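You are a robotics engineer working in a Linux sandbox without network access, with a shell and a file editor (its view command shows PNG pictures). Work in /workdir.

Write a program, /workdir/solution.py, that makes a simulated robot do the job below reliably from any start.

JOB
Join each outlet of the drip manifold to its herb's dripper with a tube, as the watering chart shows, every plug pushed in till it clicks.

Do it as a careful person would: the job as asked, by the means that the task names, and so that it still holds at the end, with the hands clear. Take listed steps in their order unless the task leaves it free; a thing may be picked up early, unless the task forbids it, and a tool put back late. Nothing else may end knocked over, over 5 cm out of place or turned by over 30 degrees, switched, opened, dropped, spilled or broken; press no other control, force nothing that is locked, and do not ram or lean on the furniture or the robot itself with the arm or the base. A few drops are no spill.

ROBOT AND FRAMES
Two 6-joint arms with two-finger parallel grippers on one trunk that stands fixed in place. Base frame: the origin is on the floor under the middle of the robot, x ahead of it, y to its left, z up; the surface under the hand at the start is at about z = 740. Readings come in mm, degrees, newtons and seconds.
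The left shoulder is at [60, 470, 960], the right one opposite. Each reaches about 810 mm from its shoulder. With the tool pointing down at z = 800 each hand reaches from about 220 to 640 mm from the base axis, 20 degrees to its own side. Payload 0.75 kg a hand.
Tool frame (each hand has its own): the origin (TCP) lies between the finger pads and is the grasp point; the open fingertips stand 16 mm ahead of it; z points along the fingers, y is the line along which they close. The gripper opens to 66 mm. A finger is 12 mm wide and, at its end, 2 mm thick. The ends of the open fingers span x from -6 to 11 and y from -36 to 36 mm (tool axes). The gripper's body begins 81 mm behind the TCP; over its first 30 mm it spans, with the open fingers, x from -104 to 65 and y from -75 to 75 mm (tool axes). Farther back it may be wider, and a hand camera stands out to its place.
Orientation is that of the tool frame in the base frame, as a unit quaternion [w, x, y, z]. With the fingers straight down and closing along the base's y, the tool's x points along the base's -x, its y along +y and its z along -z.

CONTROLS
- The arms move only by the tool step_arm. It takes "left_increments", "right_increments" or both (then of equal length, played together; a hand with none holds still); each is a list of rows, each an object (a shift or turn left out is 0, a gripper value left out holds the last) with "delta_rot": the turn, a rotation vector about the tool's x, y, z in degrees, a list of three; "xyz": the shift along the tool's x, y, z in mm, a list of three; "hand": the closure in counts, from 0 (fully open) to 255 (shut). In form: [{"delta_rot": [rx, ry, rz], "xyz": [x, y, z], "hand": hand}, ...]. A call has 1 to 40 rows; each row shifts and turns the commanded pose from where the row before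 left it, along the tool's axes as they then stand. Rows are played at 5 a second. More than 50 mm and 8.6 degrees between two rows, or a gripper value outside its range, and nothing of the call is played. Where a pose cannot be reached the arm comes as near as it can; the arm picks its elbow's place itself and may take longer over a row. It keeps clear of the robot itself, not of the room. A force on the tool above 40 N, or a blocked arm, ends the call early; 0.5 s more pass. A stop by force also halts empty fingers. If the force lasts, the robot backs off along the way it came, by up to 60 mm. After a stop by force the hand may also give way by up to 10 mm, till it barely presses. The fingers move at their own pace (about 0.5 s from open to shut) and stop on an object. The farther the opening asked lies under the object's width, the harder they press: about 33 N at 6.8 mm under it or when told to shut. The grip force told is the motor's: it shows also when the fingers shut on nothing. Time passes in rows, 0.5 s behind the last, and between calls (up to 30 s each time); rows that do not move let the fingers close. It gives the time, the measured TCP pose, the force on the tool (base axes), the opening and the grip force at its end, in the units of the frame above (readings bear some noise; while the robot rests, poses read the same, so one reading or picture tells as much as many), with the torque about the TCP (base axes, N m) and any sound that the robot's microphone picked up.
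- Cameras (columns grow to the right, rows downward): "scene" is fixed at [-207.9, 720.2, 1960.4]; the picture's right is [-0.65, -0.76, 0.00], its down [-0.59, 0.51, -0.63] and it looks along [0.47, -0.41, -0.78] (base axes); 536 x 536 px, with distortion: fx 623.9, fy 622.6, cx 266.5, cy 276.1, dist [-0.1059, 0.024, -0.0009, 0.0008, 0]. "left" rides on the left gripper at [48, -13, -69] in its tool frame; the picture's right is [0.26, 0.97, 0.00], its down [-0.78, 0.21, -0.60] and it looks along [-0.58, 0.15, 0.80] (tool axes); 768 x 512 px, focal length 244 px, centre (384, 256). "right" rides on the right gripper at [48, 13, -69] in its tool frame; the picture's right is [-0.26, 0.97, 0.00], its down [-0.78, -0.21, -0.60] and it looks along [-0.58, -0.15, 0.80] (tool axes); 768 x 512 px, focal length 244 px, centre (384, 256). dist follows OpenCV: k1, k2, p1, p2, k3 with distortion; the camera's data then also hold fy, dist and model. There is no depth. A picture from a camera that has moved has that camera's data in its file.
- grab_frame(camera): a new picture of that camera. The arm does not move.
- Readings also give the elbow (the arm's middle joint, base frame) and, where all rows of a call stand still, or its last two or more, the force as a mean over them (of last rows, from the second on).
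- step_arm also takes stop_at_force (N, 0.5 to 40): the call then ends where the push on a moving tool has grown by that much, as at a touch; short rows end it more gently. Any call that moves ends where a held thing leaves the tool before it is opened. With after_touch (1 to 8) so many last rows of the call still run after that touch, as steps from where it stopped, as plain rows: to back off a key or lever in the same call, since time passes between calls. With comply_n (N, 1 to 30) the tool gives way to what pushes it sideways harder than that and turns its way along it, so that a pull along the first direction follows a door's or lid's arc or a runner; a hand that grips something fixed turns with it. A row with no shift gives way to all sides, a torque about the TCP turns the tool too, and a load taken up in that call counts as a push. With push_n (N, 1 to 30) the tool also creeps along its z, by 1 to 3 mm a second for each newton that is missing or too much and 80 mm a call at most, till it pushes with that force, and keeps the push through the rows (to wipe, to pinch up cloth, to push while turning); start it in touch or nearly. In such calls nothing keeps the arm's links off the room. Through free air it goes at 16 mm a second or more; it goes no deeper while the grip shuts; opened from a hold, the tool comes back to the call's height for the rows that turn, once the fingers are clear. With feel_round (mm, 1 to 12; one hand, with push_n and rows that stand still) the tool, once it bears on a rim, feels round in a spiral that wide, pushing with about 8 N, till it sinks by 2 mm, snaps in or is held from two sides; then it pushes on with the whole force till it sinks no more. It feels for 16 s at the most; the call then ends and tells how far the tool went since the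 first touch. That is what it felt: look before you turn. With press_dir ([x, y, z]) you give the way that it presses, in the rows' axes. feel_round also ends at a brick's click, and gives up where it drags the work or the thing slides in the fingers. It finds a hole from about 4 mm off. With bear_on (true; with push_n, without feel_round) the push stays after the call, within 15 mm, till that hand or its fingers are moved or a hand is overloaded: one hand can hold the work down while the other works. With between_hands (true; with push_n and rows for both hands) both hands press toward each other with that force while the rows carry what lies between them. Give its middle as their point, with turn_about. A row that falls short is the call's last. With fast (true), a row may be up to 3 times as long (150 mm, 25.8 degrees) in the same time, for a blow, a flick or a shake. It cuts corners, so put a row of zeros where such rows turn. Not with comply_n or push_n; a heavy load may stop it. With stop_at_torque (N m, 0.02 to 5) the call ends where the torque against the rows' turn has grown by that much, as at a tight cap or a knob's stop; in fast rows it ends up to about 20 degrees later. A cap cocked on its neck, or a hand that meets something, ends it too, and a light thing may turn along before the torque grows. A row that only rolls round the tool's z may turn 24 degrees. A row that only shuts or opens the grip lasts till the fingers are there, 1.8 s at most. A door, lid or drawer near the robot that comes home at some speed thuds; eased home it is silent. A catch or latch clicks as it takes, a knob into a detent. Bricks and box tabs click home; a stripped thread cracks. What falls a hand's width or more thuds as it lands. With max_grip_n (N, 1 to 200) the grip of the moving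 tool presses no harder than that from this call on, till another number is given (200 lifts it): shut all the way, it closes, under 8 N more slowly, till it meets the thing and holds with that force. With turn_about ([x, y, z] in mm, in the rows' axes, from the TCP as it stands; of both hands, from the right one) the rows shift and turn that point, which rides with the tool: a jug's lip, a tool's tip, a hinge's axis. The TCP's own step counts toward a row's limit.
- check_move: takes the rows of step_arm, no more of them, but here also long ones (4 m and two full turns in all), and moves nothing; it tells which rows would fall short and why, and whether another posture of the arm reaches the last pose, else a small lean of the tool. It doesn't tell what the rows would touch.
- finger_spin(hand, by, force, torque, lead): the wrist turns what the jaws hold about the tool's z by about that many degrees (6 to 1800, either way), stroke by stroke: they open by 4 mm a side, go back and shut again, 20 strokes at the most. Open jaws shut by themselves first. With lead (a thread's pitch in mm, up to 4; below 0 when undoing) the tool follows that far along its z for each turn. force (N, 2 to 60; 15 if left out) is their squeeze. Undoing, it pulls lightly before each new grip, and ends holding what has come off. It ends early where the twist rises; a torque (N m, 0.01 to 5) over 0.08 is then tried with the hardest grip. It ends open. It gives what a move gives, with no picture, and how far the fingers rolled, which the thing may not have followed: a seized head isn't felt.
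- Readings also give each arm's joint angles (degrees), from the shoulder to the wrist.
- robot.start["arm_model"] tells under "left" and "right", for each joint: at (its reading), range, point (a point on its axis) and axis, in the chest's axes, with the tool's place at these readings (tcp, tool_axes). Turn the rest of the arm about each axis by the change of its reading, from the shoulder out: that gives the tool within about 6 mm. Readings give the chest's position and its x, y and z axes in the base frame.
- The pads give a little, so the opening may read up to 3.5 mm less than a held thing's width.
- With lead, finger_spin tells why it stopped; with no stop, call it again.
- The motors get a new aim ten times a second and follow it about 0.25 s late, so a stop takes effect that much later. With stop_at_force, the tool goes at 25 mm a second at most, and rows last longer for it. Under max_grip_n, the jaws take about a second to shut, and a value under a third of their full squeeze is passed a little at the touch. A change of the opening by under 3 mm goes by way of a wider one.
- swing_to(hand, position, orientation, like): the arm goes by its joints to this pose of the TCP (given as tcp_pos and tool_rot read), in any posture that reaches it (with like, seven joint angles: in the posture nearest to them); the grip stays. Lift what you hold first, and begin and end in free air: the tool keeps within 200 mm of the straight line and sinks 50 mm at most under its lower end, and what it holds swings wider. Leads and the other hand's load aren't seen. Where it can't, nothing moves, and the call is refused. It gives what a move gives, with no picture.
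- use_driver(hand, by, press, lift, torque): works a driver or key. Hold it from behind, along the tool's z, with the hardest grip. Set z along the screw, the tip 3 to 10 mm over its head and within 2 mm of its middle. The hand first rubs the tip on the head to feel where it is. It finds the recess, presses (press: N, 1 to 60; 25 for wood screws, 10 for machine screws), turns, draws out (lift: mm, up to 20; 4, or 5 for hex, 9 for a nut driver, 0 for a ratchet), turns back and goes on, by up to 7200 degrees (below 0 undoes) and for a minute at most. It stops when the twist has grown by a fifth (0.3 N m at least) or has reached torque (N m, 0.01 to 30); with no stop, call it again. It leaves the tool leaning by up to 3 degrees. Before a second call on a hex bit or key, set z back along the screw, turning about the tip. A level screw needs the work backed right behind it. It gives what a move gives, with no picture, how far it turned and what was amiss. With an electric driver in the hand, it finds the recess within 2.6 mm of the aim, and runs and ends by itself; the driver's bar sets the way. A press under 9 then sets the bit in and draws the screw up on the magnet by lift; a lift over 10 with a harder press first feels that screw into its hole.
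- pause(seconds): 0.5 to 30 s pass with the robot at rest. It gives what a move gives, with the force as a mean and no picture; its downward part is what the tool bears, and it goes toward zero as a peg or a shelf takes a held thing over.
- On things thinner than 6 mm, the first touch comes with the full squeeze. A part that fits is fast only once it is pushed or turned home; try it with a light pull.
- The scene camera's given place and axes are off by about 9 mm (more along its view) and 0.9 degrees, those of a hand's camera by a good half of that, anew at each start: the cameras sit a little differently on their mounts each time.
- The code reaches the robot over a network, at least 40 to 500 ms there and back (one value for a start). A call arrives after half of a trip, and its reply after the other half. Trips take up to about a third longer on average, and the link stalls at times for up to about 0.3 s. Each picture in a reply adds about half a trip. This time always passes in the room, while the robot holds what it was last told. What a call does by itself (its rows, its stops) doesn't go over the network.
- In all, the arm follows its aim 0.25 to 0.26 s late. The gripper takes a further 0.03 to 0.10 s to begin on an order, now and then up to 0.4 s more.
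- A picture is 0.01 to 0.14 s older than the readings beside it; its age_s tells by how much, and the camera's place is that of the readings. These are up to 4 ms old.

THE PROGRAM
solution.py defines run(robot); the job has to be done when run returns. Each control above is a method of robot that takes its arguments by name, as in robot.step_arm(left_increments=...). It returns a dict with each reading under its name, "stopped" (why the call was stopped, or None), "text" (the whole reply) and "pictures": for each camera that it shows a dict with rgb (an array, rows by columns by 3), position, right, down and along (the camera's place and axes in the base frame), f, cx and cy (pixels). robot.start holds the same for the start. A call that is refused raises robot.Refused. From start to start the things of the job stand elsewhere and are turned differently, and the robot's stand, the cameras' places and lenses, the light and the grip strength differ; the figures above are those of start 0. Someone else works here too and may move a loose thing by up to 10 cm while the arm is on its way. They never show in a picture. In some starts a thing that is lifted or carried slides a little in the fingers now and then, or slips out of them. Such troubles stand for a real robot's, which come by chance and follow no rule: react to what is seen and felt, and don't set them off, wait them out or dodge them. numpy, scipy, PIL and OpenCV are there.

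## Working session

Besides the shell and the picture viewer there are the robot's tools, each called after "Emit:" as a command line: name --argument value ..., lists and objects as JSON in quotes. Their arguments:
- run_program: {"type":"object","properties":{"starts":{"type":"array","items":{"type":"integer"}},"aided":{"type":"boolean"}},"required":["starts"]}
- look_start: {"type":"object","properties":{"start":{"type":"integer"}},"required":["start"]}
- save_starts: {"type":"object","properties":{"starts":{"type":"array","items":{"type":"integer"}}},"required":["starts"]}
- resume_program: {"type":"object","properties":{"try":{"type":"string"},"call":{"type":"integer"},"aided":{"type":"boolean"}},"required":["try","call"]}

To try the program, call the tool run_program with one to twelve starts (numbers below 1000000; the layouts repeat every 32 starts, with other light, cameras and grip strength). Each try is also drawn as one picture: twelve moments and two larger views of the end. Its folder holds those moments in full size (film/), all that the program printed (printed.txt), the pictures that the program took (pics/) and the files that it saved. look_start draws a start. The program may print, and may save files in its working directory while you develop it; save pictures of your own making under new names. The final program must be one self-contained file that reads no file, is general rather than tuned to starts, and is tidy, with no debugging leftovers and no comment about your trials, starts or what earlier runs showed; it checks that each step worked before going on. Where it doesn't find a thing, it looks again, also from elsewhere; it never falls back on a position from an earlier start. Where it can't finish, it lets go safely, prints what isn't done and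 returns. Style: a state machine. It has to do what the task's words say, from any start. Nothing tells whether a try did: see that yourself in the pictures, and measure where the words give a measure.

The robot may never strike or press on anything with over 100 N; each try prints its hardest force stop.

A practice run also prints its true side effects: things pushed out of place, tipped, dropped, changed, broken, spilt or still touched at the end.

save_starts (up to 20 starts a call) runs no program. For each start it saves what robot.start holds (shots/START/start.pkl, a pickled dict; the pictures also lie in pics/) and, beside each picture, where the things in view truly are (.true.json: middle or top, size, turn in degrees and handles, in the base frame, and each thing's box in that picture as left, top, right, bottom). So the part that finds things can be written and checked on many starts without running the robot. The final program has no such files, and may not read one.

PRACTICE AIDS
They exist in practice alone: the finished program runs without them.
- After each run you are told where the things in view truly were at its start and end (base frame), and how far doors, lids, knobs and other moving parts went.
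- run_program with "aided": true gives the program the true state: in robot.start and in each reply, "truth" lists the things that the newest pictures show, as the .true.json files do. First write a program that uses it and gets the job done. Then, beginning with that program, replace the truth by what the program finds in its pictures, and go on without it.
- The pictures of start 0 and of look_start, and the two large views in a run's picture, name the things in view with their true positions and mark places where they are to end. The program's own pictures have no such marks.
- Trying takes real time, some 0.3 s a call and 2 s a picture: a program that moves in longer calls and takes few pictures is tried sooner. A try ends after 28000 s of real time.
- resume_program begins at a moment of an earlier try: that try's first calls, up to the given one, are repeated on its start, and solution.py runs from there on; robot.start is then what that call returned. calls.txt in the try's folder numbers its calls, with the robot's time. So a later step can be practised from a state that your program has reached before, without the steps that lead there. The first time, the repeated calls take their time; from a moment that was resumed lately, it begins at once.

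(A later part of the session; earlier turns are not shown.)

```bash
cd /workdir/dev; cat src/e_plugs.py src/f_chart.py
```

```text
# ------------------------------------------------------------------------------------- plugs

PLUG_RADIUS, PLUG_LENGTH = 7.0, 24.0
STEM_LENGTH, BOOT_LENGTH, TUBE_RADIUS = 10.0, 8.0, 3.0
GRIP_POINT = np.array([PAD_MIDDLE, 0, 4.0])


@dataclass
class Plug:
    """The middle of a plug's orange body, and the direction from its tube to its stem."""
    middle: np.ndarray
    axis: np.ndarray
    quality: float = 1.0

    def along(self, distance):
        return self.middle + distance * self.axis

    @property
    def pitch(self):
        """Of a plug in the tool frame: the pitch of the fingers at which it stands upright."""
        return float(np.degrees(np.arctan2(self.axis[0], self.axis[2])))

    def seen_from(self, position, axes):
        return Plug(axes.T @ (self.middle - position), axes.T @ self.axis, self.quality)

    def between_pads(self):
        """Of a plug in the tool frame: as it sits once the fingers have shut on it."""
        return Plug(self.middle * [1, 0, 1], unit(self.axis * [1, 0, 1]))

    def carried_by(self, position, axes):
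        return Plug(position + axes @ self.middle, axes @ self.axis, self.quality)


def vividness(rgb):
    """How pure an orange this is. Glare makes the plugs paler, and overexposure a pale yellow."""
    level = rgb[..., 0]
    chroma, clipped = level - rgb[..., 2], ramp(level, 238, 252)
    hue = (rgb[..., 1] - rgb[..., 2]) / np.maximum(chroma, 1)
    purity = (chroma - 18 * clipped) / (np.minimum(level, 180) + 12 - 125 * clipped)
    return (np.clip(purity, 0, 0.8) * ramp(level, 18, 34)
            * ramp(hue, 0.26, 0.36) * ramp(hue - 0.8 * clipped, 0.72, 0.62))


def orange(rgb):
    return ramp(vividness(rgb), 0.3, 0.48)


def darkness(image):
    """How much darker than their surroundings the narrow things in a flattened picture are."""
    grey = cv2.GaussianBlur(image.mean(2), (0, 0), 1)
    return 1 - grey / (cv2.morphologyEx(grey, cv2.MORPH_CLOSE, np.ones((21, 21))) + 1)


def orange_spots(picture, least, floors=(0.39,)):
    """The pixels of each patch that is more vivid than one of the floors."""
    image, spots = vividness(cv2.GaussianBlur(picture.rgb, (0, 0), 0.8)), []
    for floor in floors:
        mask = (image > floor).astype(np.uint8)
        for operation in (cv2.MORPH_CLOSE, cv2.MORPH_OPEN):
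            mask = cv2.morphologyEx(mask, operation, np.ones((3, 3), np.uint8))
        _, labels, stats, _ = cv2.connectedComponentsWithStats(mask, connectivity=4)
        spots += [np.argwhere(labels[y:y + h, x:x + w] == i)[:, ::-1] + [x, y]
                  for i, (x, y, w, h, area) in enumerate(stats) if i and area >= least]
    return spots


def body_outline(plug, picture):
    """Pixels along the outline of the plug's orange: side, stem end, side, tube end.

    An end face that does not face down shines grey when seen at a low angle, and is then left out.
    """
    sight = picture.position - plug.middle
    height = sight @ plug.axis
    toward = sight - height * plug.axis
    grazing = np.arccos(min(PLUG_RADIUS / norm(toward), 0.9))
    toward = unit(toward)
    aside = np.cross(plug.axis, toward)
    half, line, arc = PLUG_LENGTH / 2, np.linspace(-0.85, 0.85, 9), np.linspace(-0.8, 0.8, 9)

    def rim(end):
        faces_camera = height * end > half + 0.3 * norm(sight) * (end * plug.axis[2] > -0.4)
        return np.pi - arc * (np.pi - grazing) if faces_camera else arc * grazing

    angles = np.r_[np.full(9, -grazing), rim(1), np.full(9, grazing), rim(-1)[::-1]]
    heights = half * np.r_[line, np.ones(9), -line, -np.ones(9)]
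    return picture.project(plug.middle + heights[:, None] * plug.axis + PLUG_RADIUS
                           * (np.cos(angles)[:, None] * toward + np.sin(angles)[:, None] * aside))


def body_edges(plug, picture, window, blocked):
    """Where the orange ends, across each pixel of the outline: edges, normals and weights.

    Where it fades out slowly, that is glare on the plug and counts for little.
    """
    outline = body_outline(plug, picture)
    normals = unit(np.gradient(outline.reshape(4, 9, 2), axis=1).reshape(-1, 2)[:, ::-1] * [1, -1])
    normals *= np.sign(((outline - outline.mean(0)) * normals).sum(1))[:, None]
    steps = np.arange(-window - 3, window + 3.01, 0.5)
    colours = sample(picture.rgb, outline[:, None] + steps[:, None] * normals[:, None])
    likeness = ramp(vividness(colours), 0.15, 0.65)
    places = np.arange(6, len(steps) - 6)
    drop = sum(likeness[:, places - k] - likeness[:, places + k] for k in (1, 2, 4, 6)) / 4
    change = np.linalg.norm(colours[:, places + 1] - colours[:, places - 1], axis=2)
    best = (drop * (change + 10) * (1 - 0.2 * np.abs(steps[places]) / window)).argmax(1)
    each = np.arange(len(outline))
    near = colours[each[:, None], places[best][:, None] + np.arange(-5, 6)]
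    contrast = near[:, 0] - near[:, -1]
    inside = ((near - near[:, -1:]) * contrast[:, None]).sum(2) / ((contrast ** 2).sum(1) + 1)[:, None]
    offset = steps[places[best]] + 0.5 * (np.clip(inside, 0, 1).sum(1) - 5.5)
    edges = outline + offset[:, None] * normals
    across = sample(picture.rgb, edges[:, None] + np.array([-3, -1, 1, 3])[:, None] * normals[:, None])
    sharpness = (np.linalg.norm(across[:, 2] - across[:, 1], axis=1)
                 / (np.linalg.norm(across[:, 3] - across[:, 0], axis=1) + 1))
    paler = across[:, 3].min(1) > across[:, 0].min(1) + 40
    glare = paler * ramp(sharpness, 0.62, 0.45)
    return edges, normals, (ramp(drop[each, best], 0.15, 0.4) * (1 - 0.9 * glare)
                            * picture.shows(edges, blocked, 1))


def fit_plug(guess, pictures, stiffness, windows=(6, 3, 2), blocked=(1, -1)):
    """The pose of the plug that best explains its outline in the pictures.

    stiffness(plug) gives further residuals for what is known beforehand; blocked names the
    fingers that can hide the plug. The quality is the share of the outline that was found.
    """
    first = unit(np.cross(guess.axis, np.eye(3)[np.abs(guess.axis).argmin()]))
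    leans = np.radians([first, np.cross(guess.axis, first)])

    def posed(values):
        return Plug(guess.middle + values[:3], unit(guess.axis + values[3:] @ leans))

    values = np.zeros(5)
    for window in windows:
        found = [body_edges(posed(values), picture, window, blocked) for picture in pictures]

        def residuals(trial):
            plug = posed(trial)
            return np.concatenate([2 * weights * ((body_outline(plug, picture) - edges) * normals).sum(1)
                                   for picture, (edges, normals, weights) in zip(pictures, found)]
                                  + [stiffness(plug)])

        fit = least_squares(residuals, values, loss="soft_l1", max_nfev=15, xtol=1e-3, ftol=1e-3)
        values = fit.x
    weights = np.concatenate([weights for _, _, weights in found])
    plug = posed(values)
    slack = max(2.5, 1.4 * pictures[0].focal / norm(plug.middle - pictures[0].position))
    plug.quality = float(((weights > 0.5) & (np.abs(fit.fun[:len(weights)]) < slack)).mean())
    return plug


def lying_plugs(picture, around, reach):
    """Rough poses of the level plug bodies near a place; each may point either way."""
    half = int(reach) + 22
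    origin = around - [half, half, 0]
    image, shown = picture.flatten(origin, [1, 0, 0], [0, 1, 0], 2 * half + 1, 2 * half + 1)
    colour = cv2.morphologyEx(orange(image) * shown.astype(np.float32), cv2.MORPH_CLOSE, np.ones((3, 3)))
    y, x = np.mgrid[-22:23, -22:23]
    azimuths, scores = np.arange(0, 180, 10), []
    for cos, sin, _ in map(heading, azimuths):
        along, aside = np.abs(x * cos + y * sin), np.abs(y * cos - x * sin)
        body, ends, sides = (part / part.sum() for part in ((along < 12) & (aside < 6.5),
                                                            (np.abs(along - 18) < 3) & (aside < 6),
                                                            (along < 12) & (np.abs(aside - 9.5) < 1.5)))
        scores.append(cv2.filter2D(colour, -1, body - 0.6 * ends - 0.5 * sides))
    score, best = np.max(scores, 0), np.argmax(scores, 0)
    peaks = np.argwhere((score > 0.45) & (score == cv2.dilate(score, np.ones((13, 13)))))
    return [Plug(origin + [x, y, 0], heading(azimuths[best[y, x]]), score[y, x]) for y, x in peaks]


def tube_likeness(picture, plug):
    """How unbroken a dark line leaves the plug at its tube end."""
    aside = unit(np.cross(plug.middle - picture.position, plug.axis))
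    image, _ = picture.flatten(plug.middle - 25 * aside, -plug.axis, aside, 60, 51)
    along = np.arange(16.0, 44.0)
    lines = [np.c_[along, 25 + shift + slope * (along - 12) + bend * (along - 12) ** 2]
             for shift in (-1, 0, 1) for slope in (-0.15, 0, 0.15) for bend in np.linspace(-0.008, 0.008, 7)]
    dark = sample(darkness(image), np.array(lines))
    return (dark.mean(1) + dark[:, :7].mean(1) + np.percentile(dark, 10, axis=1)).max() / 3


def plugs_on_table(picture, around=None, reach=np.inf):
    """The plugs that lie on the table; if a place is given, those within reach of it."""
    height = TABLE_Z + PLUG_RADIUS
    guesses, plugs = [], []
    for pixels in orange_spots(picture, 15):
        points = picture.at_height(pixels, height)
        middle, size = points.mean(0), np.ptp(points, axis=0).max()
        if (size < 80 and norm(middle - picture.position) < 480
                and (around is None or norm(middle - around) < reach + size / 2)):
            guesses += lying_plugs(picture, middle, size / 2)
    for guess in sorted(guesses, key=lambda guess: -guess.quality):
        if all(norm(guess.middle - plug.middle) > 12 for plug in plugs):
            body = fit_plug(guess, [picture], lambda plug: [2 * (plug.middle[2] - height),
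                                                            80 * plug.axis[2]], (4, 3, 2))
            behind, ahead = (tube_likeness(picture, Plug(body.middle, way * body.axis)) for way in (1, -1))
            if body.quality > 0.45 and max(behind, ahead) > 0.25:
                sureness = ramp(abs(behind - ahead), -0.05, 0.15)
                plugs.append(Plug(body.middle, body.axis * (1 if behind > ahead else -1),
                                  body.quality * sureness))
    return plugs


def plugs_in_air(picture, expected, reach):
    """The plugs within reach of the expected one that point about as it does, the likeliest first."""
    plugs = []
    for pixels in orange_spots(picture, 60, (0.39, 0.6)):
        rays = picture.ray(pixels)
        sight = unit(rays.mean(0))
        endwise = sight @ expected.axis
        sidewise = (1 - endwise ** 2) ** 0.5
        longest = np.linalg.eigh(np.cov(rays.T))[1][:, -1]
        distance = (PLUG_LENGTH * sidewise + 1.2 * PLUG_RADIUS * abs(endwise)) / np.ptp(rays @ longest)
        axis = endwise * sight + sidewise * longest * np.sign(longest @ expected.axis)
        guess = Plug(picture.position + distance * sight,
                     axis if angle_between(axis, expected.axis) < 70 else expected.axis)
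        if norm(guess.middle - expected.middle) < reach + 0.25 * distance:
            plug = fit_plug(guess, [picture], lambda plug: 6 * (plug.axis - expected.axis))
            if plug.quality > 0.42 and norm(plug.middle - expected.middle) < reach:
                plugs.append(plug)
    return sorted(plugs, key=lambda plug: norm(plug.middle - expected.middle) / reach - 3 * plug.quality)


def sight_plug(arm, expected, reach):
    """A view of the hanging plug: the place of the camera, and the plug as seen from there."""
    for _ in range(2):
        picture = arm.look()
        found = plugs_in_air(picture, expected, reach)
        if found:
            return picture.position, found[0]
        arm.rest(1)
    raise Setback("the hanging plug is not seen")


def sight_still_plug(arm, expected, reach):
    """A view of the hanging plug once it has stopped swinging."""
    camera, plug = sight_plug(arm, expected, reach)
    for _ in range(8):
        arm.rest(0.5)
        before, (camera, plug) = plug, sight_plug(arm, expected, reach)
        if angle_between(plug.middle - camera, before.middle - camera) < 0.5:
            return camera, plug
    raise Setback("the hanging plug does not come to rest")


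def merged(views):
    """One plug from several views, the nearest last; each tells far more across its line of sight than along it."""
    def blend(vectors, trust):
        sights = [unit(plug.middle - camera) for camera, plug in views]
        weights = [np.eye(3) - (1 - trust) * np.outer(sight, sight) for sight in sights]
        weights[-1] *= 4
        return np.linalg.solve(sum(weights), sum(map(np.matmul, weights, vectors)))

    return Plug(blend([plug.middle for _, plug in views], 0.025),
                unit(blend([plug.axis for _, plug in views], 0.08)))


def plug_in_hand(picture, expected):
    """The pose in the tool frame of the plug between the shut fingers; it may have slid or turned."""
    pose = picture.tool_position, picture.tool_axes
    near_finger = (1 if picture.arm.mount[0][1] > 0 else -1,)

    def fitted(guess, windows, trust):
        def flat_between_pads(plug):
            own = plug.seen_from(*pose)
            return np.r_[5 * own.middle[1], 150 * own.axis[1], 60 * trust * (own.axis - guess.axis),
                         trust * (own.middle - guess.middle)]

        return fit_plug(guess.carried_by(*pose), [picture], flat_between_pads, windows,
                        near_finger).seen_from(*pose)

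    plug = fitted(expected, (5, 3, 2), 0.25)
    if min(plug.quality, expected.quality) < 0.45:
        moved = max((fitted(Plug(GRIP_POINT + about_y(pivot) @ (expected.along(slide) - GRIP_POINT),
                                 about_y(pivot) @ expected.axis), (10, 5, 3, 2), 0.1)
                     for pivot in (0, 22, -22, 44, -44) for slide in (0, -7, 7)), key=lambda plug: plug.quality)
        plug = moved if moved.quality > plug.quality + 0.05 else plug
    if plug.quality < 0.35:
        raise Setback("the plug is not clearly seen between the fingers")
    if norm(plug.middle - expected.middle) < 2.5 and angle_between(plug.axis, expected.axis) < 6:
        return Plug((plug.middle + expected.middle) / 2, unit(plug.axis + expected.axis), plug.quality)
    return plug


# ------------------------------------------------------------------------------------- chart

CHART_LEAN, CHART_COLUMN, CHART_LINE, CHART_TOP = 30.0, 205.0, 56.5, 250.0
TILE_WIDTH, TILE_HEIGHT, WORD_WIDTH = 42.0, 48.0, 141.0
LABEL_AHEAD, LABEL_TOP, LABEL_HEIGHT = 23.0, 800.0, 34.0


def chart_patch(picture, stand, left, top, width, height, step):
    """Grey picture of a part of the chart, measured from the top left corner of the first tile.

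    stand is the x, y and azimuth of the chart's foot below that corner, and a rise of the print.
    """
    across = heading(stand[2] - 90)
    down = -about_z(stand[2]) @ about_y(CHART_LEAN) @ UP
    origin = np.r_[stand[:2], TABLE_Z] + left * across + (top - CHART_TOP - stand[3]) * down
    image, shown = picture.flatten(origin, step * across, step * down,
                                   int(width / step), int(height / step))
    return image.mean(2), shown


def chart_entries():
    """Top left corners of the numbered tiles, which run down the first column, then the second."""
    return [(column * CHART_COLUMN, line * CHART_LINE) for column in range(2) for line in range(3)]


def find_chart(picture):
    """The stand at which the picture best shows the pattern of the six tiles."""
    step, margin = 2.0, 12.0
    width, height = CHART_COLUMN + TILE_WIDTH + 2 * margin, 3 * CHART_LINE + margin
    y, x = np.mgrid[:int(height / step), :int(width / step)] * step - margin
    pattern = np.ones(x.shape, np.float32)
    for left, top in chart_entries():
        across, down = np.abs(x - left - TILE_WIDTH / 2), np.abs(y - top - TILE_HEIGHT / 2)
        pattern[(x > left + 50) & (x < left + 160) & (down < 10)] = 0.6
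        pattern[(across < TILE_WIDTH / 2) & (down < TILE_HEIGHT / 2)] = 0
        pattern[(across < 11) & (down < 21)] = 0.6
    pattern = cv2.GaussianBlur(pattern, (0, 0), 1)

    def likeness(stand, aside, above):
        grey, _ = chart_patch(picture, stand, -margin - aside, -margin - above,
                              width + 2 * aside, height + 2 * above, step)
        return cv2.matchTemplate(np.log(grey + 20), pattern, cv2.TM_CCOEFF_NORMED)

    best, aside, above = (0, None), 320, 12
    for depth in range(590, 800, 12):
        for azimuth in range(-18, 19, 6):
            _, score, _, (column, line) = cv2.minMaxLoc(likeness([depth, 240, azimuth, 0], aside, above))
            foot = [depth, 240] + (column * step - aside) * heading(azimuth - 90)[:2]
            if score > best[0]:
                best = (score, np.r_[foot, azimuth, above - line * step])
    if best[0] < 0.5:
        raise Setback("the chart is not in sight")
    simplex = best[1] + np.vstack([np.zeros(4), 3 * np.eye(4)])
    return minimize(lambda stand: -likeness(stand, 0, 0)[0, 0], best[1], method="Nelder-Mead",
                    options={"initial_simplex": simplex, "xatol": 0.2, "fatol": 1e-3}).x


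def chart_words(picture, stand):
    """The word beside each number, cut out with a small border."""
    words = []
    for left, top in chart_entries():
        grey, shown = chart_patch(picture, stand, left + TILE_WIDTH + 3, top + 4,
                                  WORD_WIDTH, TILE_HEIGHT - 8, 0.5)
        paper = np.percentile(grey, 80)
        ink = grey < (paper + np.percentile(grey, 3)) / 2
        lines = np.flatnonzero(ink.mean(1) > 0.35 * ink.mean(1).max())
        if not shown.all() or len(lines) < 15:
            raise Setback("a word of the chart is hidden")
        columns = np.flatnonzero(ink[lines[0]:lines[-1]].mean(0) > 0.1)
        word = grey[lines[0]:lines[-1] + 1, columns[0]:columns[-1] + 1]
        words.append(np.pad(word, len(word) // 5, constant_values=paper))
    return words


def label_scores(words, picture, drippers):
    """How well each word of the chart matches the label under each dripper."""
    across, step = heading(drippers.azimuth), 0.5
    width = drippers.spacing + 12
    scores = np.zeros((len(words), 6))
    for number, top in enumerate(drippers.sockets()):
        origin = np.r_[top[:2], LABEL_TOP] + LABEL_AHEAD * np.cross(across, UP) - width / 2 * across
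        label = picture.flatten(origin, step * across, -step * UP, int(width / step),
                                int(LABEL_HEIGHT / step))[0].mean(2)
        for index, word in enumerate(words):
            for columns in np.geomspace(0.6, 1.05, 22) * drippers.spacing / step:
                for squash in (0.85, 1.0):
                    size = int(columns), int(columns * squash * word.shape[0] / word.shape[1])
                    if size[1] < len(label):
                        scaled = cv2.GaussianBlur(cv2.resize(word, size, interpolation=cv2.INTER_AREA),
                                                  (0, 0), 1.0)
                        match = cv2.matchTemplate(label, scaled, cv2.TM_CCOEFF_NORMED).max()
                        scores[index, number] = max(scores[index, number], match)
    return scores


def match_labels(words, label_pictures, drippers):
    """For each outlet, the number of the dripper whose label has its word."""
    scores = np.max([label_scores(words, picture, drippers) for picture in label_pictures], 0)
    outlets, partners = linear_sum_assignment(scores, maximize=True)
    paired = scores[:, partners]
    lead = np.add.outer(paired.diagonal(), paired.diagonal()) - paired - paired.T + np.eye(6)
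    if lead.min() < 0.12 or np.median(paired.diagonal()) < 0.7:
        raise Setback("the words of the chart do not clearly match the labels")
    return dict(zip(outlets.tolist(), partners.tolist()))
```

```bash
cd /workdir/dev; cat src/g_tubes.py src/h_rows.py src/k_poses.py
```

```text
# ------------------------------------------------------------------------- room for the hands

HAND_BOXES = (((-35, -75, -135), (35, 75, -70)), ((-111, -38, -135), (-35, 38, -81)),
              ((35, -37, -108), (74, 37, -54)), ((-40, -40, -240), (40, 40, -135)))
HAND_BODY = np.vstack([list(product(*(np.linspace(low, high, (high - low) // 25 + 2) for low, high in zip(*box))))
                       for box in HAND_BOXES])
FINGER_THICKNESSES = ((16, 2), (0, 7), (-20, 20), (-30, 30), (-40, 38), (-60, 45))
LEAST_HAND_GAP, LEAST_FINGER_GAP = 18.0, 5.0


def hand_points(pose, opening):
    """Points all over the hand at this pose: body, bracket, camera and wrist, then the fingers."""
    fingers = [[PAD_MIDDLE + edge * (5 + 0.25 * (FINGER_TIP - z)), side * (opening / 2 + outward * thickness), z]
               for z, thickness in FINGER_THICKNESSES for edge, side, outward in product((-1, 1), (-1, 1), (0, 0.5, 1))]
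    return pose[0] + np.vstack([HAND_BODY, fingers]) @ pose[1].T


def has_room(arm, pose, opening, partner_pose=None):
    """Whether the hand gets to this pose with ease and stays clear of the other hand there."""
    if not arm.reaches_easily(*pose):
        return False
    gaps = cdist(hand_points(pose, opening), hand_points(partner_pose or arm.partner.pose, arm.partner.opening))
    gaps[len(HAND_BODY):, len(HAND_BODY):] += LEAST_HAND_GAP - LEAST_FINGER_GAP
    return gaps.min() > LEAST_HAND_GAP


class Obstacles:
    """The boxes on the table that a hand has to keep clear of."""

    def __init__(self, rows, chart_stand):
        self.boxes = []
        for row in rows:
            axes = about_z(row.azimuth + 90)
            for ahead, behind, half_length, top in row.bulk:
                self.boxes.append((np.r_[row.middle, 0], axes, [-ahead, -half_length, TABLE_Z],
                                   [behind, half_length, top]))
        self.boxes.append((np.r_[chart_stand[:2], TABLE_Z], about_z(chart_stand[2]) @ about_y(CHART_LEAN),
                           [0, -405, 0], [120, 20, 310]))

    def clearance(self, points):
        gaps = []
        for origin, axes, low, high in self.boxes:
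            own = (points - origin) @ axes
            gaps.append(np.linalg.norm(own - np.clip(own, low, high), axis=1).min())
        return min(gaps)


# ---------------------------------------------------------------------------- picking up tubes

TRACE_STEP, TRACE_START, TRACE_END = 4.0, 20.0, 132.0
TAILS = np.arange(-TRACE_STEP, TRACE_END + 1, TRACE_STEP)
PLUG_TAIL, BEST_TAIL, LONGEST_GOOD_TAIL = 4.0, 56.0, 74.0


@dataclass
class Pick:
    """A way to grip a lying plug or its tube; tail is how far behind the plug's middle."""
    plug: Plug
    point: np.ndarray
    axes: np.ndarray
    opening: float
    tail: float
    cost: float

    @property
    def by_plug(self):
        return self.tail == PLUG_TAIL

    def pose(self, gap):
        """The tool pose at which the fingertips are this far short of the table."""
        tips = np.array([finger_outline(self.opening / 2, side)[::2] for side in (1, -1)]) @ self.axes[2]
        position = self.point - PAD_MIDDLE * self.axes[:, 0]
        height = position[2] + tips.min() - TABLE_Z
        return position - (height / self.axes[2, 2] + gap) * self.axes[:, 2], self.axes

    def viewing_pose(self, gap):
        """A pose on the way down from which the camera sees the plug as well."""
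        position, axes = self.pose(gap)
        return position + max(self.tail - BEST_TAIL, 0) * self.plug.axis, axes

    def load(self, pose):
        """The plug in the tool frame once the fingers have shut at this pose."""
        if not self.by_plug:
            return hanging_by_tube(self.tail)
        return self.plug.seen_from(*pose).between_pads()


def hanging_by_tube(tail):
    """The plug in the tool frame when its tube is held, which sets itself square to the fingers."""
    return Plug(np.array([PAD_MIDDLE + tail, 0, FINGER_TIP - 5]), np.array([1.0, 0, 0]))


def darkest_path(ridge, start):
    """The gently bending path, setting out to the right, that keeps best to the ridge."""
    paths = (start + np.c_[np.zeros(7), np.arange(-3, 4)])[:, None]
    courses, scores = np.zeros(7), -0.02 * np.arange(-3, 4) ** 2
    bends = np.radians(np.arange(-12, 13, 3))
    for _ in range(int((TRACE_END - TRACE_START) / TRACE_STEP)):
        courses = (courses[:, None] + bends).ravel()
        paths = np.repeat(paths, len(bends), 0)
        ends = paths[:, -1] + TRACE_STEP * np.c_[np.cos(courses), np.sin(courses)]
        scores = (scores[:, None] - 5 * bends ** 2).ravel() + sample(ridge, ends)
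        order = np.argsort(-scores)
        cells = np.round(np.c_[ends, 15 * courses])[order]
        kept = order[np.sort(np.unique(cells, axis=0, return_index=True)[1])[:120]]
        paths, courses, scores = np.concatenate([paths, ends[:, None]], 1)[kept], courses[kept], scores[kept]
    return paths[0]


def trace_tube(picture, plug):
    """Follows a tube over the table: for each of TAILS its place, direction and the room beside it."""
    frame = np.array([-plug.axis, np.cross(UP, -plug.axis)])
    centre = np.array([40, 130])
    origin = plug.middle - (PLUG_RADIUS - TUBE_RADIUS) * UP - centre @ frame
    image, shown = picture.flatten(origin, *frame, int(TRACE_END) + 65, 2 * centre[1])
    dark = darkness(image)
    ridge = np.where(shown, cv2.GaussianBlur(ramp(dark, 0.15, 0.75), (0, 0), 1.3), 0.2).astype(np.float32)
    stuff = (np.maximum(ramp(dark, 0.35, 0.55), orange(image)) * shown).astype(np.float32)
    outline = np.vstack([body_outline(Plug(plug.along(shift), plug.axis), picture) for shift in (0, -BOOT_LENGTH)])
    own = cv2.convexHull(np.round((picture.at_height(outline, origin[2]) - origin) @ frame.T).astype(np.int32))
    cv2.polylines(cv2.fillConvexPoly(stuff, own, 0), [own], True, 0, 6)

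    on_plug = TAILS < TRACE_START
    path = np.vstack([centre + TAILS[on_plug, None] * [1, 0], darkest_path(ridge, centre + [TRACE_START, 0])])
    tangents = unit(np.gradient(cv2.blur(path, (1, 5), borderType=cv2.BORDER_REPLICATE), axis=0))
    offsets = np.arange(6.0, 24.0)
    beside = path[:, None, None] + (np.array([offsets, -offsets])[..., None]
                                    * (tangents[:, ::-1] * [1, -1])[:, None, None])
    crowded = (sample(stuff, beside) > 0.5).any(1)
    room = np.where(crowded.any(1), offsets[crowded.argmax(1)], offsets[-1])
    room[(sample(ridge, path) < 0.4) & (TAILS > TRACE_START + 8)] = 0
    points = origin + path @ frame
    points[on_plug, 2] = plug.middle[2]
    return points, tangents @ frame, room


def ways_to_pick(picture, plug):
    """All ways to grip this plug or its tube for which the fingers have room on the table."""
    points, tangents, room = trace_tube(picture, plug)
    beside, nearby = (cv2.erode(room[:, None], np.ones((length, 1)))[:, 0] for length in (5, 13))
    picks = []
    for point, tangent, tail, free, unmixed in zip(points, tangents, TAILS, beside, nearby):
        if tail == PLUG_TAIL and free >= 14:
            cost, pitches, rolls = max(20 - free, 0) / 3, (-25, -28, -20, -15, 0, 15, 30), (0, -12, 12)
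            opening = np.clip(free + 8, 22, 30)
        elif 44 <= tail <= TRACE_END - 10 and free >= 8:
            cost = abs(tail - BEST_TAIL) / 25 + max(17 - free, 0) / 6 + max(17 - unmixed, 0) / 6
            pitches, rolls, opening = (0, 12, -15, 24, 36), (0, -10, 10, -20, 20), np.clip(free + 4, 13, 24)
        else:
            continue
        for pitch, roll in product(pitches, rolls):
            axes = about_z(azimuth_of(tangent)) @ turn([roll, 0, 0]) @ pointing(0, pitch)
            picks.append(Pick(plug, point, axes, opening, tail,
                              cost + abs(pitch - pitches[0]) / 25 + abs(roll) / 8 + 4 * (1 - plug.quality)))
    return picks


def can_pick(arm, pick, obstacles):
    down, above = pick.pose(0), pick.viewing_pose(90)
    return (arm.reaches_easily(*down) and arm.reaches(*above) and arm.reaches(*pick.pose(40))
            and obstacles.clearance(np.vstack([hand_points(down, pick.opening), hand_points(above, FULL_OPENING)])) > 6)


def is_gone(picture, plug):
    """Whether the place of a plug is in plain view and shows no orange."""
    pixels = picture.project(plug.middle + np.array(list(product((-8, 0, 8), (-8, 0, 8), (0,)))))
    return picture.shows(pixels).all() and orange(sample(picture.rgb, pixels)).max() < 0.5


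def shut_on(arm, pick):
    """Sets the fingers down astride the plug or tube and shuts them; an arched tube is felt for higher up."""
    arm.open_to(pick.opening)
    arm.settle(*pick.pose(15), tolerance=1.5)
    narrowed = 2 * (PLUG_RADIUS if pick.by_plug else TUBE_RADIUS) + 4
    for opening in (narrowed, 0) if abs(pick.axes[2, 1]) > 0.1 else (0,):
        arm.move(replace(pick, opening=arm.opening).pose(-2.5), step=4, touching=True, stop_at_force=20)
        arm.relax()
        arm.open_to(opening)
    for gap in (14, 28):
        if arm.opening < TUBE_OPENING[0] and not pick.by_plug:
            arm.open_to(pick.opening)
            arm.move(pick.pose(gap), step=10)
            arm.open_to(0)
    arm.load, arm.by_plug = pick.load(arm.pose), pick.by_plug


# --------------------------------------------------------------------- keeping track of a row

SEAT_HEIGHT = PLUG_LENGTH / 2
BLOCK_HALF_LENGTH, BLOCK_TOP = 107.0, 775.0


def green(rgb):
    return ramp((rgb[..., 1] - rgb[..., 0]) / (rgb[..., 1] + 12), 0.08, 0.2)


def follow_manifold(picture, row):
    """Moves the outlets to where the picture shows them, free or plugged, and their green block."""
    free = np.array([top[:2] for score, top in find_sockets(picture, row, row.middle, (150, 215))
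                     if score > 0.35]).reshape(-1, 2)
    plugged = np.array([picture.at_height(pixels.mean(0), row.height + SEAT_HEIGHT)[:2]
                        for pixels in orange_spots(picture, 60)]).reshape(-1, 2)
    marks = [plugged if number in row.taken else free for number in range(6)]
    slack = np.array([10.0 if number in row.taken else 5.0 for number in range(6)])
    steps = (np.arange(6) - 2.5) * row.spacing
    greenness = (2 * green(cv2.GaussianBlur(picture.rgb, (0, 0), 1)) - 1) * (1 - picture.finger_mask())
    block_ends = np.array([[end * (BLOCK_HALF_LENGTH + beyond), -ahead, BLOCK_TOP] for end in (-1, 1)
                           for beyond in (-28, -21, -14, -7, 7, 14, 21, 28) for ahead in (0, 12, 22, 32)])
    on_block = np.sign(BLOCK_HALF_LENGTH - np.abs(block_ends[:, 0]))

    def agreement(middle, azimuth):
        tops = middle + steps[:, None] * heading(azimuth)[:2]
        gaps = np.array([np.linalg.norm(own - top, axis=1).min(initial=99) for own, top in zip(marks, tops)])
        pixels = picture.project(np.r_[middle, 0] + block_ends @ about_z(azimuth).T)
        inside = ((pixels > 0) & (pixels < picture.size - 1)).all(1)
        return (ramp(gaps / slack, 2, 0.6).sum() + 5 * (sample(greenness, pixels) * on_block * inside).mean()
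                - 0.6 * ramp(norm(middle - row.middle), 8, 24) - abs(azimuth - row.azimuth) / 60)

    poses = [(row.middle, row.azimuth)]
    for first, second in combinations(range(6), 2):
        for a, b in product(marks[first], marks[second]):
            azimuth = azimuth_of(b - a)
            if abs(norm(b - a) - (steps[second] - steps[first])) < 8 and abs(azimuth + 90) < 50:
                middle = (a + b - (steps[first] + steps[second]) * heading(azimuth)[:2]) / 2
                poses.append((middle, azimuth))
    scores = np.array([agreement(*pose) for pose in poses])
    best = 0 if scores[0] > scores.max() - 0.4 else scores.argmax()
    rival = max((score for score, (middle, _) in zip(scores, poses) if norm(middle - poses[best][0]) > 20),
                default=0)
    if scores[best] < max(3.5, rival + 1):
        raise Setback("the outlets are not clearly in sight")
    row.middle, row.azimuth = poses[best]


def socket_top(pictures, row, expected, tolerance):
    """The top of the free socket near the expected place, from the pictures that show it."""
    seen = []
    for picture in pictures:
        hits = find_sockets(picture, row, expected, (tolerance, tolerance), 0.5)
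        if hits and hits[0][0] > 0.32:
            seen.append((picture, picture.project(hits[0][1])))
    if not seen or seen[-1][0] is not pictures[-1]:
        raise Setback(f"the {row.name} is not where it was")
    return least_squares(lambda top: np.r_[np.concatenate([picture.project(top) - pixel
                                                           for picture, pixel in seen]),
                                           1.2 * (top[2] - row.height)], expected, loss="soft_l1").x


def sits_in(picture, top):
    """Whether the picture shows a plug pushed fully into the socket that has this top."""
    seated = Plug(top + SEAT_HEIGHT * UP, -UP)
    plug = fit_plug(seated, [picture], lambda plug: np.r_[0.4 * (plug.middle - seated.middle)[:2],
                                                          60 * plug.axis[:2]], (5, 3, 2))
    return plug.quality > 0.5 and norm(plug.middle - seated.middle) < 5


# ------------------------------------------------------------------------------------- poses

# A view is the place of the hand, and the azimuth and pitch of its fingers.
TABLE_VIEWS = {"left": [((380, 420, 1000), -15, 2), ((490, 420, 1000), -15, 10)],
               "right": [((380, -250, 1000), 15, 2), ((490, -250, 1000), 15, 10)]}
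MIDDLE_VIEWS = {"left": [((335, 130, 1020), -20, -2), ((430, 190, 1030), -35, 10)],
                "right": [((335, -20, 1020), 20, -2), ((430, -50, 1030), 35, 10)]}
ROW_VIEWS = {"left": [((470, 250, 930), -65, 35), ((410, 120, 980), -15, 16), ((440, 110, 960), -15, 40)],
             "right": [((470, -120, 930), 65, 35), ((390, 20, 950), 35, 28), ((430, 50, 960), 25, 50)]}
LABEL_VIEWS = {"left": ((370, 130, 890), -15, 55), "right": ((370, 10, 890), 15, 55)}
CHART_VIEW = ((380, 0, 960), 8, 72)
VIEW_SHIFTS = ((0, 0, 0), (-30, 35, 20), (25, -35, 25), (-45, -20, 45))


def variant(choices, attempt):
    return choices[attempt % len(choices)]


def view_pose(view, shift=(0, 0, 0)):
    place, azimuth, pitch = view
    return np.add(place, shift, dtype=float), pointing(azimuth, pitch)


def inward_pose(arm, place, azimuth, pitch):
    """The hand at this place, turned by azimuth toward the other hand's side."""
    return arm.eased(np.array(place, float), pointing(-arm.sign * azimuth, pitch))


def shifted(pose, shift):
    return pose[0] + shift, pose[1]


def upright(grip, middle, azimuth, pitch=None):
    """The tool pose that has the held plug at this place: upright, unless a pitch is given."""
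    axes = pointing(azimuth, grip.pitch if pitch is None else pitch)
    return middle - axes @ grip.middle, axes


def first_with_room(arm, poses, partner_pose=None):
    for pose in poses:
        if has_room(arm, pose, arm.opening, partner_pose):
            return pose
    raise Setback(f"the {arm.side} hand has no room for the next step")


def escort_pose(arm, partner_pose):
    """A pose that keeps the held end high, and the tube slack, while the other hand has this one."""
    azimuth = azimuth_of(partner_pose[0] - arm.shoulder)
    spans = (((120, 170), (160, 150), (200, 120), (240, 100)) if arm.by_plug else
             ((115, 220), (160, 205), (195, 185), (230, 160), (260, 120)))
    return first_with_room(arm, ((partner_pose[0] + rise * UP - back * heading(azimuth), pointing(azimuth, pitch))
                                 for back, rise in spans
                                 for pitch in ((25, 35, 45, 15) if arm.by_plug else (45, 55, 65, 35, 25))),
                           partner_pose)


def side_by_side(lower, upper):
    """A leg that ends with both hands before the manifold, where they can pass each other."""
    return {lower: inward_pose(lower, (330, 125 * lower.sign, 1030), 45, 35),
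            upper: inward_pose(upper, (310, 95 * upper.sign, 1170), 45, 35)}


def park(arm):
    """Takes the empty hand back, up and out to its own side."""
    home = inward_pose(arm, (340, 50 + 300 * arm.sign, 1030), 15, 15)
    if norm(arm.position - home[0]) > 30:
        back = shifted(arm.pose, -70 * arm.axes[:, 2])
        raised = shifted(back, max(950 - back[0][2], 0) * UP)
        arm.move(*(arm.eased(*pose) for pose in (back, raised) if pose[0][2] < 1100), home)


# ---------------------------------------------------------------------- taking over in the air

GRIP_PITCHES, TUBE_PITCH, TAKING_OPENING = (57, 50, 65, 44, 72), 85, 44.0
FAR_AZIMUTHS, NEAR_AZIMUTHS = np.array([25, 10, 40, -5, 55, 70]), np.array([85, 78, 92, 70])


def plug_grip(pitch):
    """A plug in the tool frame, held well, that stands upright at this pitch."""
    axis = about_y(pitch) @ UP
    return Plug(GRIP_POINT + 4.5 * axis, axis)


def tube_grip():
    """A plug in the tool frame when the fingers are about to shut on its tube."""
    axis = about_y(TUBE_PITCH) @ UP
    return Plug(GRIP_POINT + [0, 0, 3] + BEST_TAIL * axis, axis)


def pose_facing(arm, middle, azimuths, gap):
    """A pose from which the camera sees a hanging plug, with the fingers this far short of it."""
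    return first_with_room(arm, (upright(plug_grip(pitch), middle - gap * heading(azimuth), azimuth)
                                 for pitch in (57, 45, 33) for azimuth in azimuths))


def taking_pose(plug, gap, grip, azimuth, share):
    """The pose this far short of gripping a hanging plug, which follows a share of its sideways lean."""
    side, tail = heading(azimuth + 90), (grip.middle - GRIP_POINT) @ grip.axis
    tilt = aligning(-UP, plug.axis - (1 - share) * (plug.axis @ side) * side)
    axes = tilt @ pointing(azimuth, grip.pitch)
    return plug.along(-tail) - gap * tilt @ heading(azimuth) - axes @ grip.along(-tail), axes


def way_to_take(arm, plug, grips, azimuths):
    """The grip, azimuth and share with which the hand best gets at the hanging plug."""
    shares = 0.7, 1, 0.3
    for ranks in sorted(np.ndindex(len(grips), len(azimuths), len(shares)), key=lambda r: 2 * r[0] + r[1] + r[2] / 2):
        way = [choices[rank] for choices, rank in zip((grips, azimuths, shares), ranks)]
        if all(has_room(arm, taking_pose(plug, gap, *way), TAKING_OPENING) for gap in (-5, 30)):
            return way
    raise Setback(f"the {arm.side} hand does not get at the hanging plug")


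def take_plug(arm, side_view, grips, azimuths):
    """Closes in on a hanging plug, watching it all the way, and grips it."""
    plug = side_view[1]
    for gaps in ((60, 25), (0,), (0,), (0,), (0,)):
        grip, azimuth, share = way_to_take(arm, plug, grips, azimuths)
        grips, azimuths = sorted(grips, key=lambda other: other is not grip), azimuth + np.array([0, 10, -10])
        arm.move(*(arm.eased(*taking_pose(plug, gap, grip, azimuth, share)) for gap in gaps), step=15)
        plug = merged([side_view, sight_plug(arm, plug, 30)])
        own = plug.seen_from(*arm.pose)
        if gaps[-1]:
            arm.open_to(TAKING_OPENING)
        elif norm((own.middle - grip.middle) * [1, 0.5, 1]) < 3 and abs(own.pitch - grip.pitch) < 6:
            break
    else:
        raise Setback("the plug does not come between the fingers")
    arm.open_to(0)
    arm.load, arm.by_plug = plug_in_hand(arm.look(), own.between_pads()), True
    if not arm.holds:
        raise Setback("the fingers have not shut on the plug")


def take_tube(arm, plug, azimuths):
    """Grips the tube a little above this plug; where the fingers miss it, they feel farther and nearer."""
    way = way_to_take(arm, plug, [tube_grip()], azimuths)
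    arm.move(arm.eased(*taking_pose(plug, 60, *way)), step=25)
    for gap in (0, -10, 10):
        arm.open_to(TAKING_OPENING)
        arm.move(taking_pose(plug, gap, *way), step=15)
        arm.open_to(0)
        arm.load, arm.by_plug = hanging_by_tube(BEST_TAIL), False
        if arm.holds:
            return
    raise Setback("the fingers have not shut on the tube")


# ---------------------------------------------------------------------------------- plugging in

STEM_TIP, IN_THE_HOLE = PLUG_LENGTH / 2 + STEM_LENGTH, 2.5


def approach(arm, grip, row, number):
    """The azimuth at which the hand best pushes a plug, gripped like this, home; or None."""
    seat = row.sockets()[number] + SEAT_HEIGHT * UP
    lowest_finger_point = (finger_outline(0, 1)[0] - grip.middle) @ grip.axis
    if row.pitches[0] < grip.pitch < row.pitches[1] and lowest_finger_point < SEAT_HEIGHT - 0.5:
        for slant in row.slants:
            azimuth = row.azimuth + 90 - arm.sign * slant
            if all(arm.reaches_easily(*upright(grip, seat + shift, azimuth))
                   for shift in (10 * heading(azimuth), 25 * UP)):
                return azimuth
    return None


def pose_over(arm, top, azimuth, height, pitch=None):
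    """The pose that has the stem's tip this high over a socket's top."""
    return upright(arm.load, top + (STEM_TIP + height) * UP, azimuth, pitch)


def set_stem_on(arm, top, azimuth):
    """Lowers the stem onto this place, correcting the aim on the way; tells if it went into a hole."""
    def tip():
        return arm.load.carried_by(*arm.pose).along(STEM_TIP) - top

    for tolerance in (1.8, 2.5, 3.5):
        for height in (12, 7, 3):
            arm.move(pose_over(arm, top, azimuth, height), step=6)
        if norm(tip()[:2]) < tolerance:
            arm.move(pose_over(arm, top, azimuth, -4), step=3, touching=True)
            return tip()[2] < -IN_THE_HOLE
    raise Setback("the plug does not come to rest over its socket")


def push_home(arm, top, azimuth):
    """Gets the stem into the socket's hole and pushes till the plug clicks.

    The soft arm also pushes outward when told to push down, so it is told to push a little inward.
    """
    def push(direction, **options):
        if not arm.clicked:
            play({arm: [{}] * 8}, press_dir=(arm.axes.T @ unit(direction)).tolist(), **options)

    arm.clicked = False
    if not any(set_stem_on(arm, top + ahead * heading(azimuth), azimuth) for ahead in (0, -2.5, 2.5)):
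        push(-UP, push_n=15, feel_round=6)
    for force in (16, 24):
        push(0.4 * unit((arm.shoulder - top) * [1, 1, 0]) - UP, push_n=force)
    if not arm.clicked:
        arm.load.quality = 0
        arm.move(pose_over(arm, top, azimuth, 25), step=10)
        raise Setback("the plug has not clicked")
```

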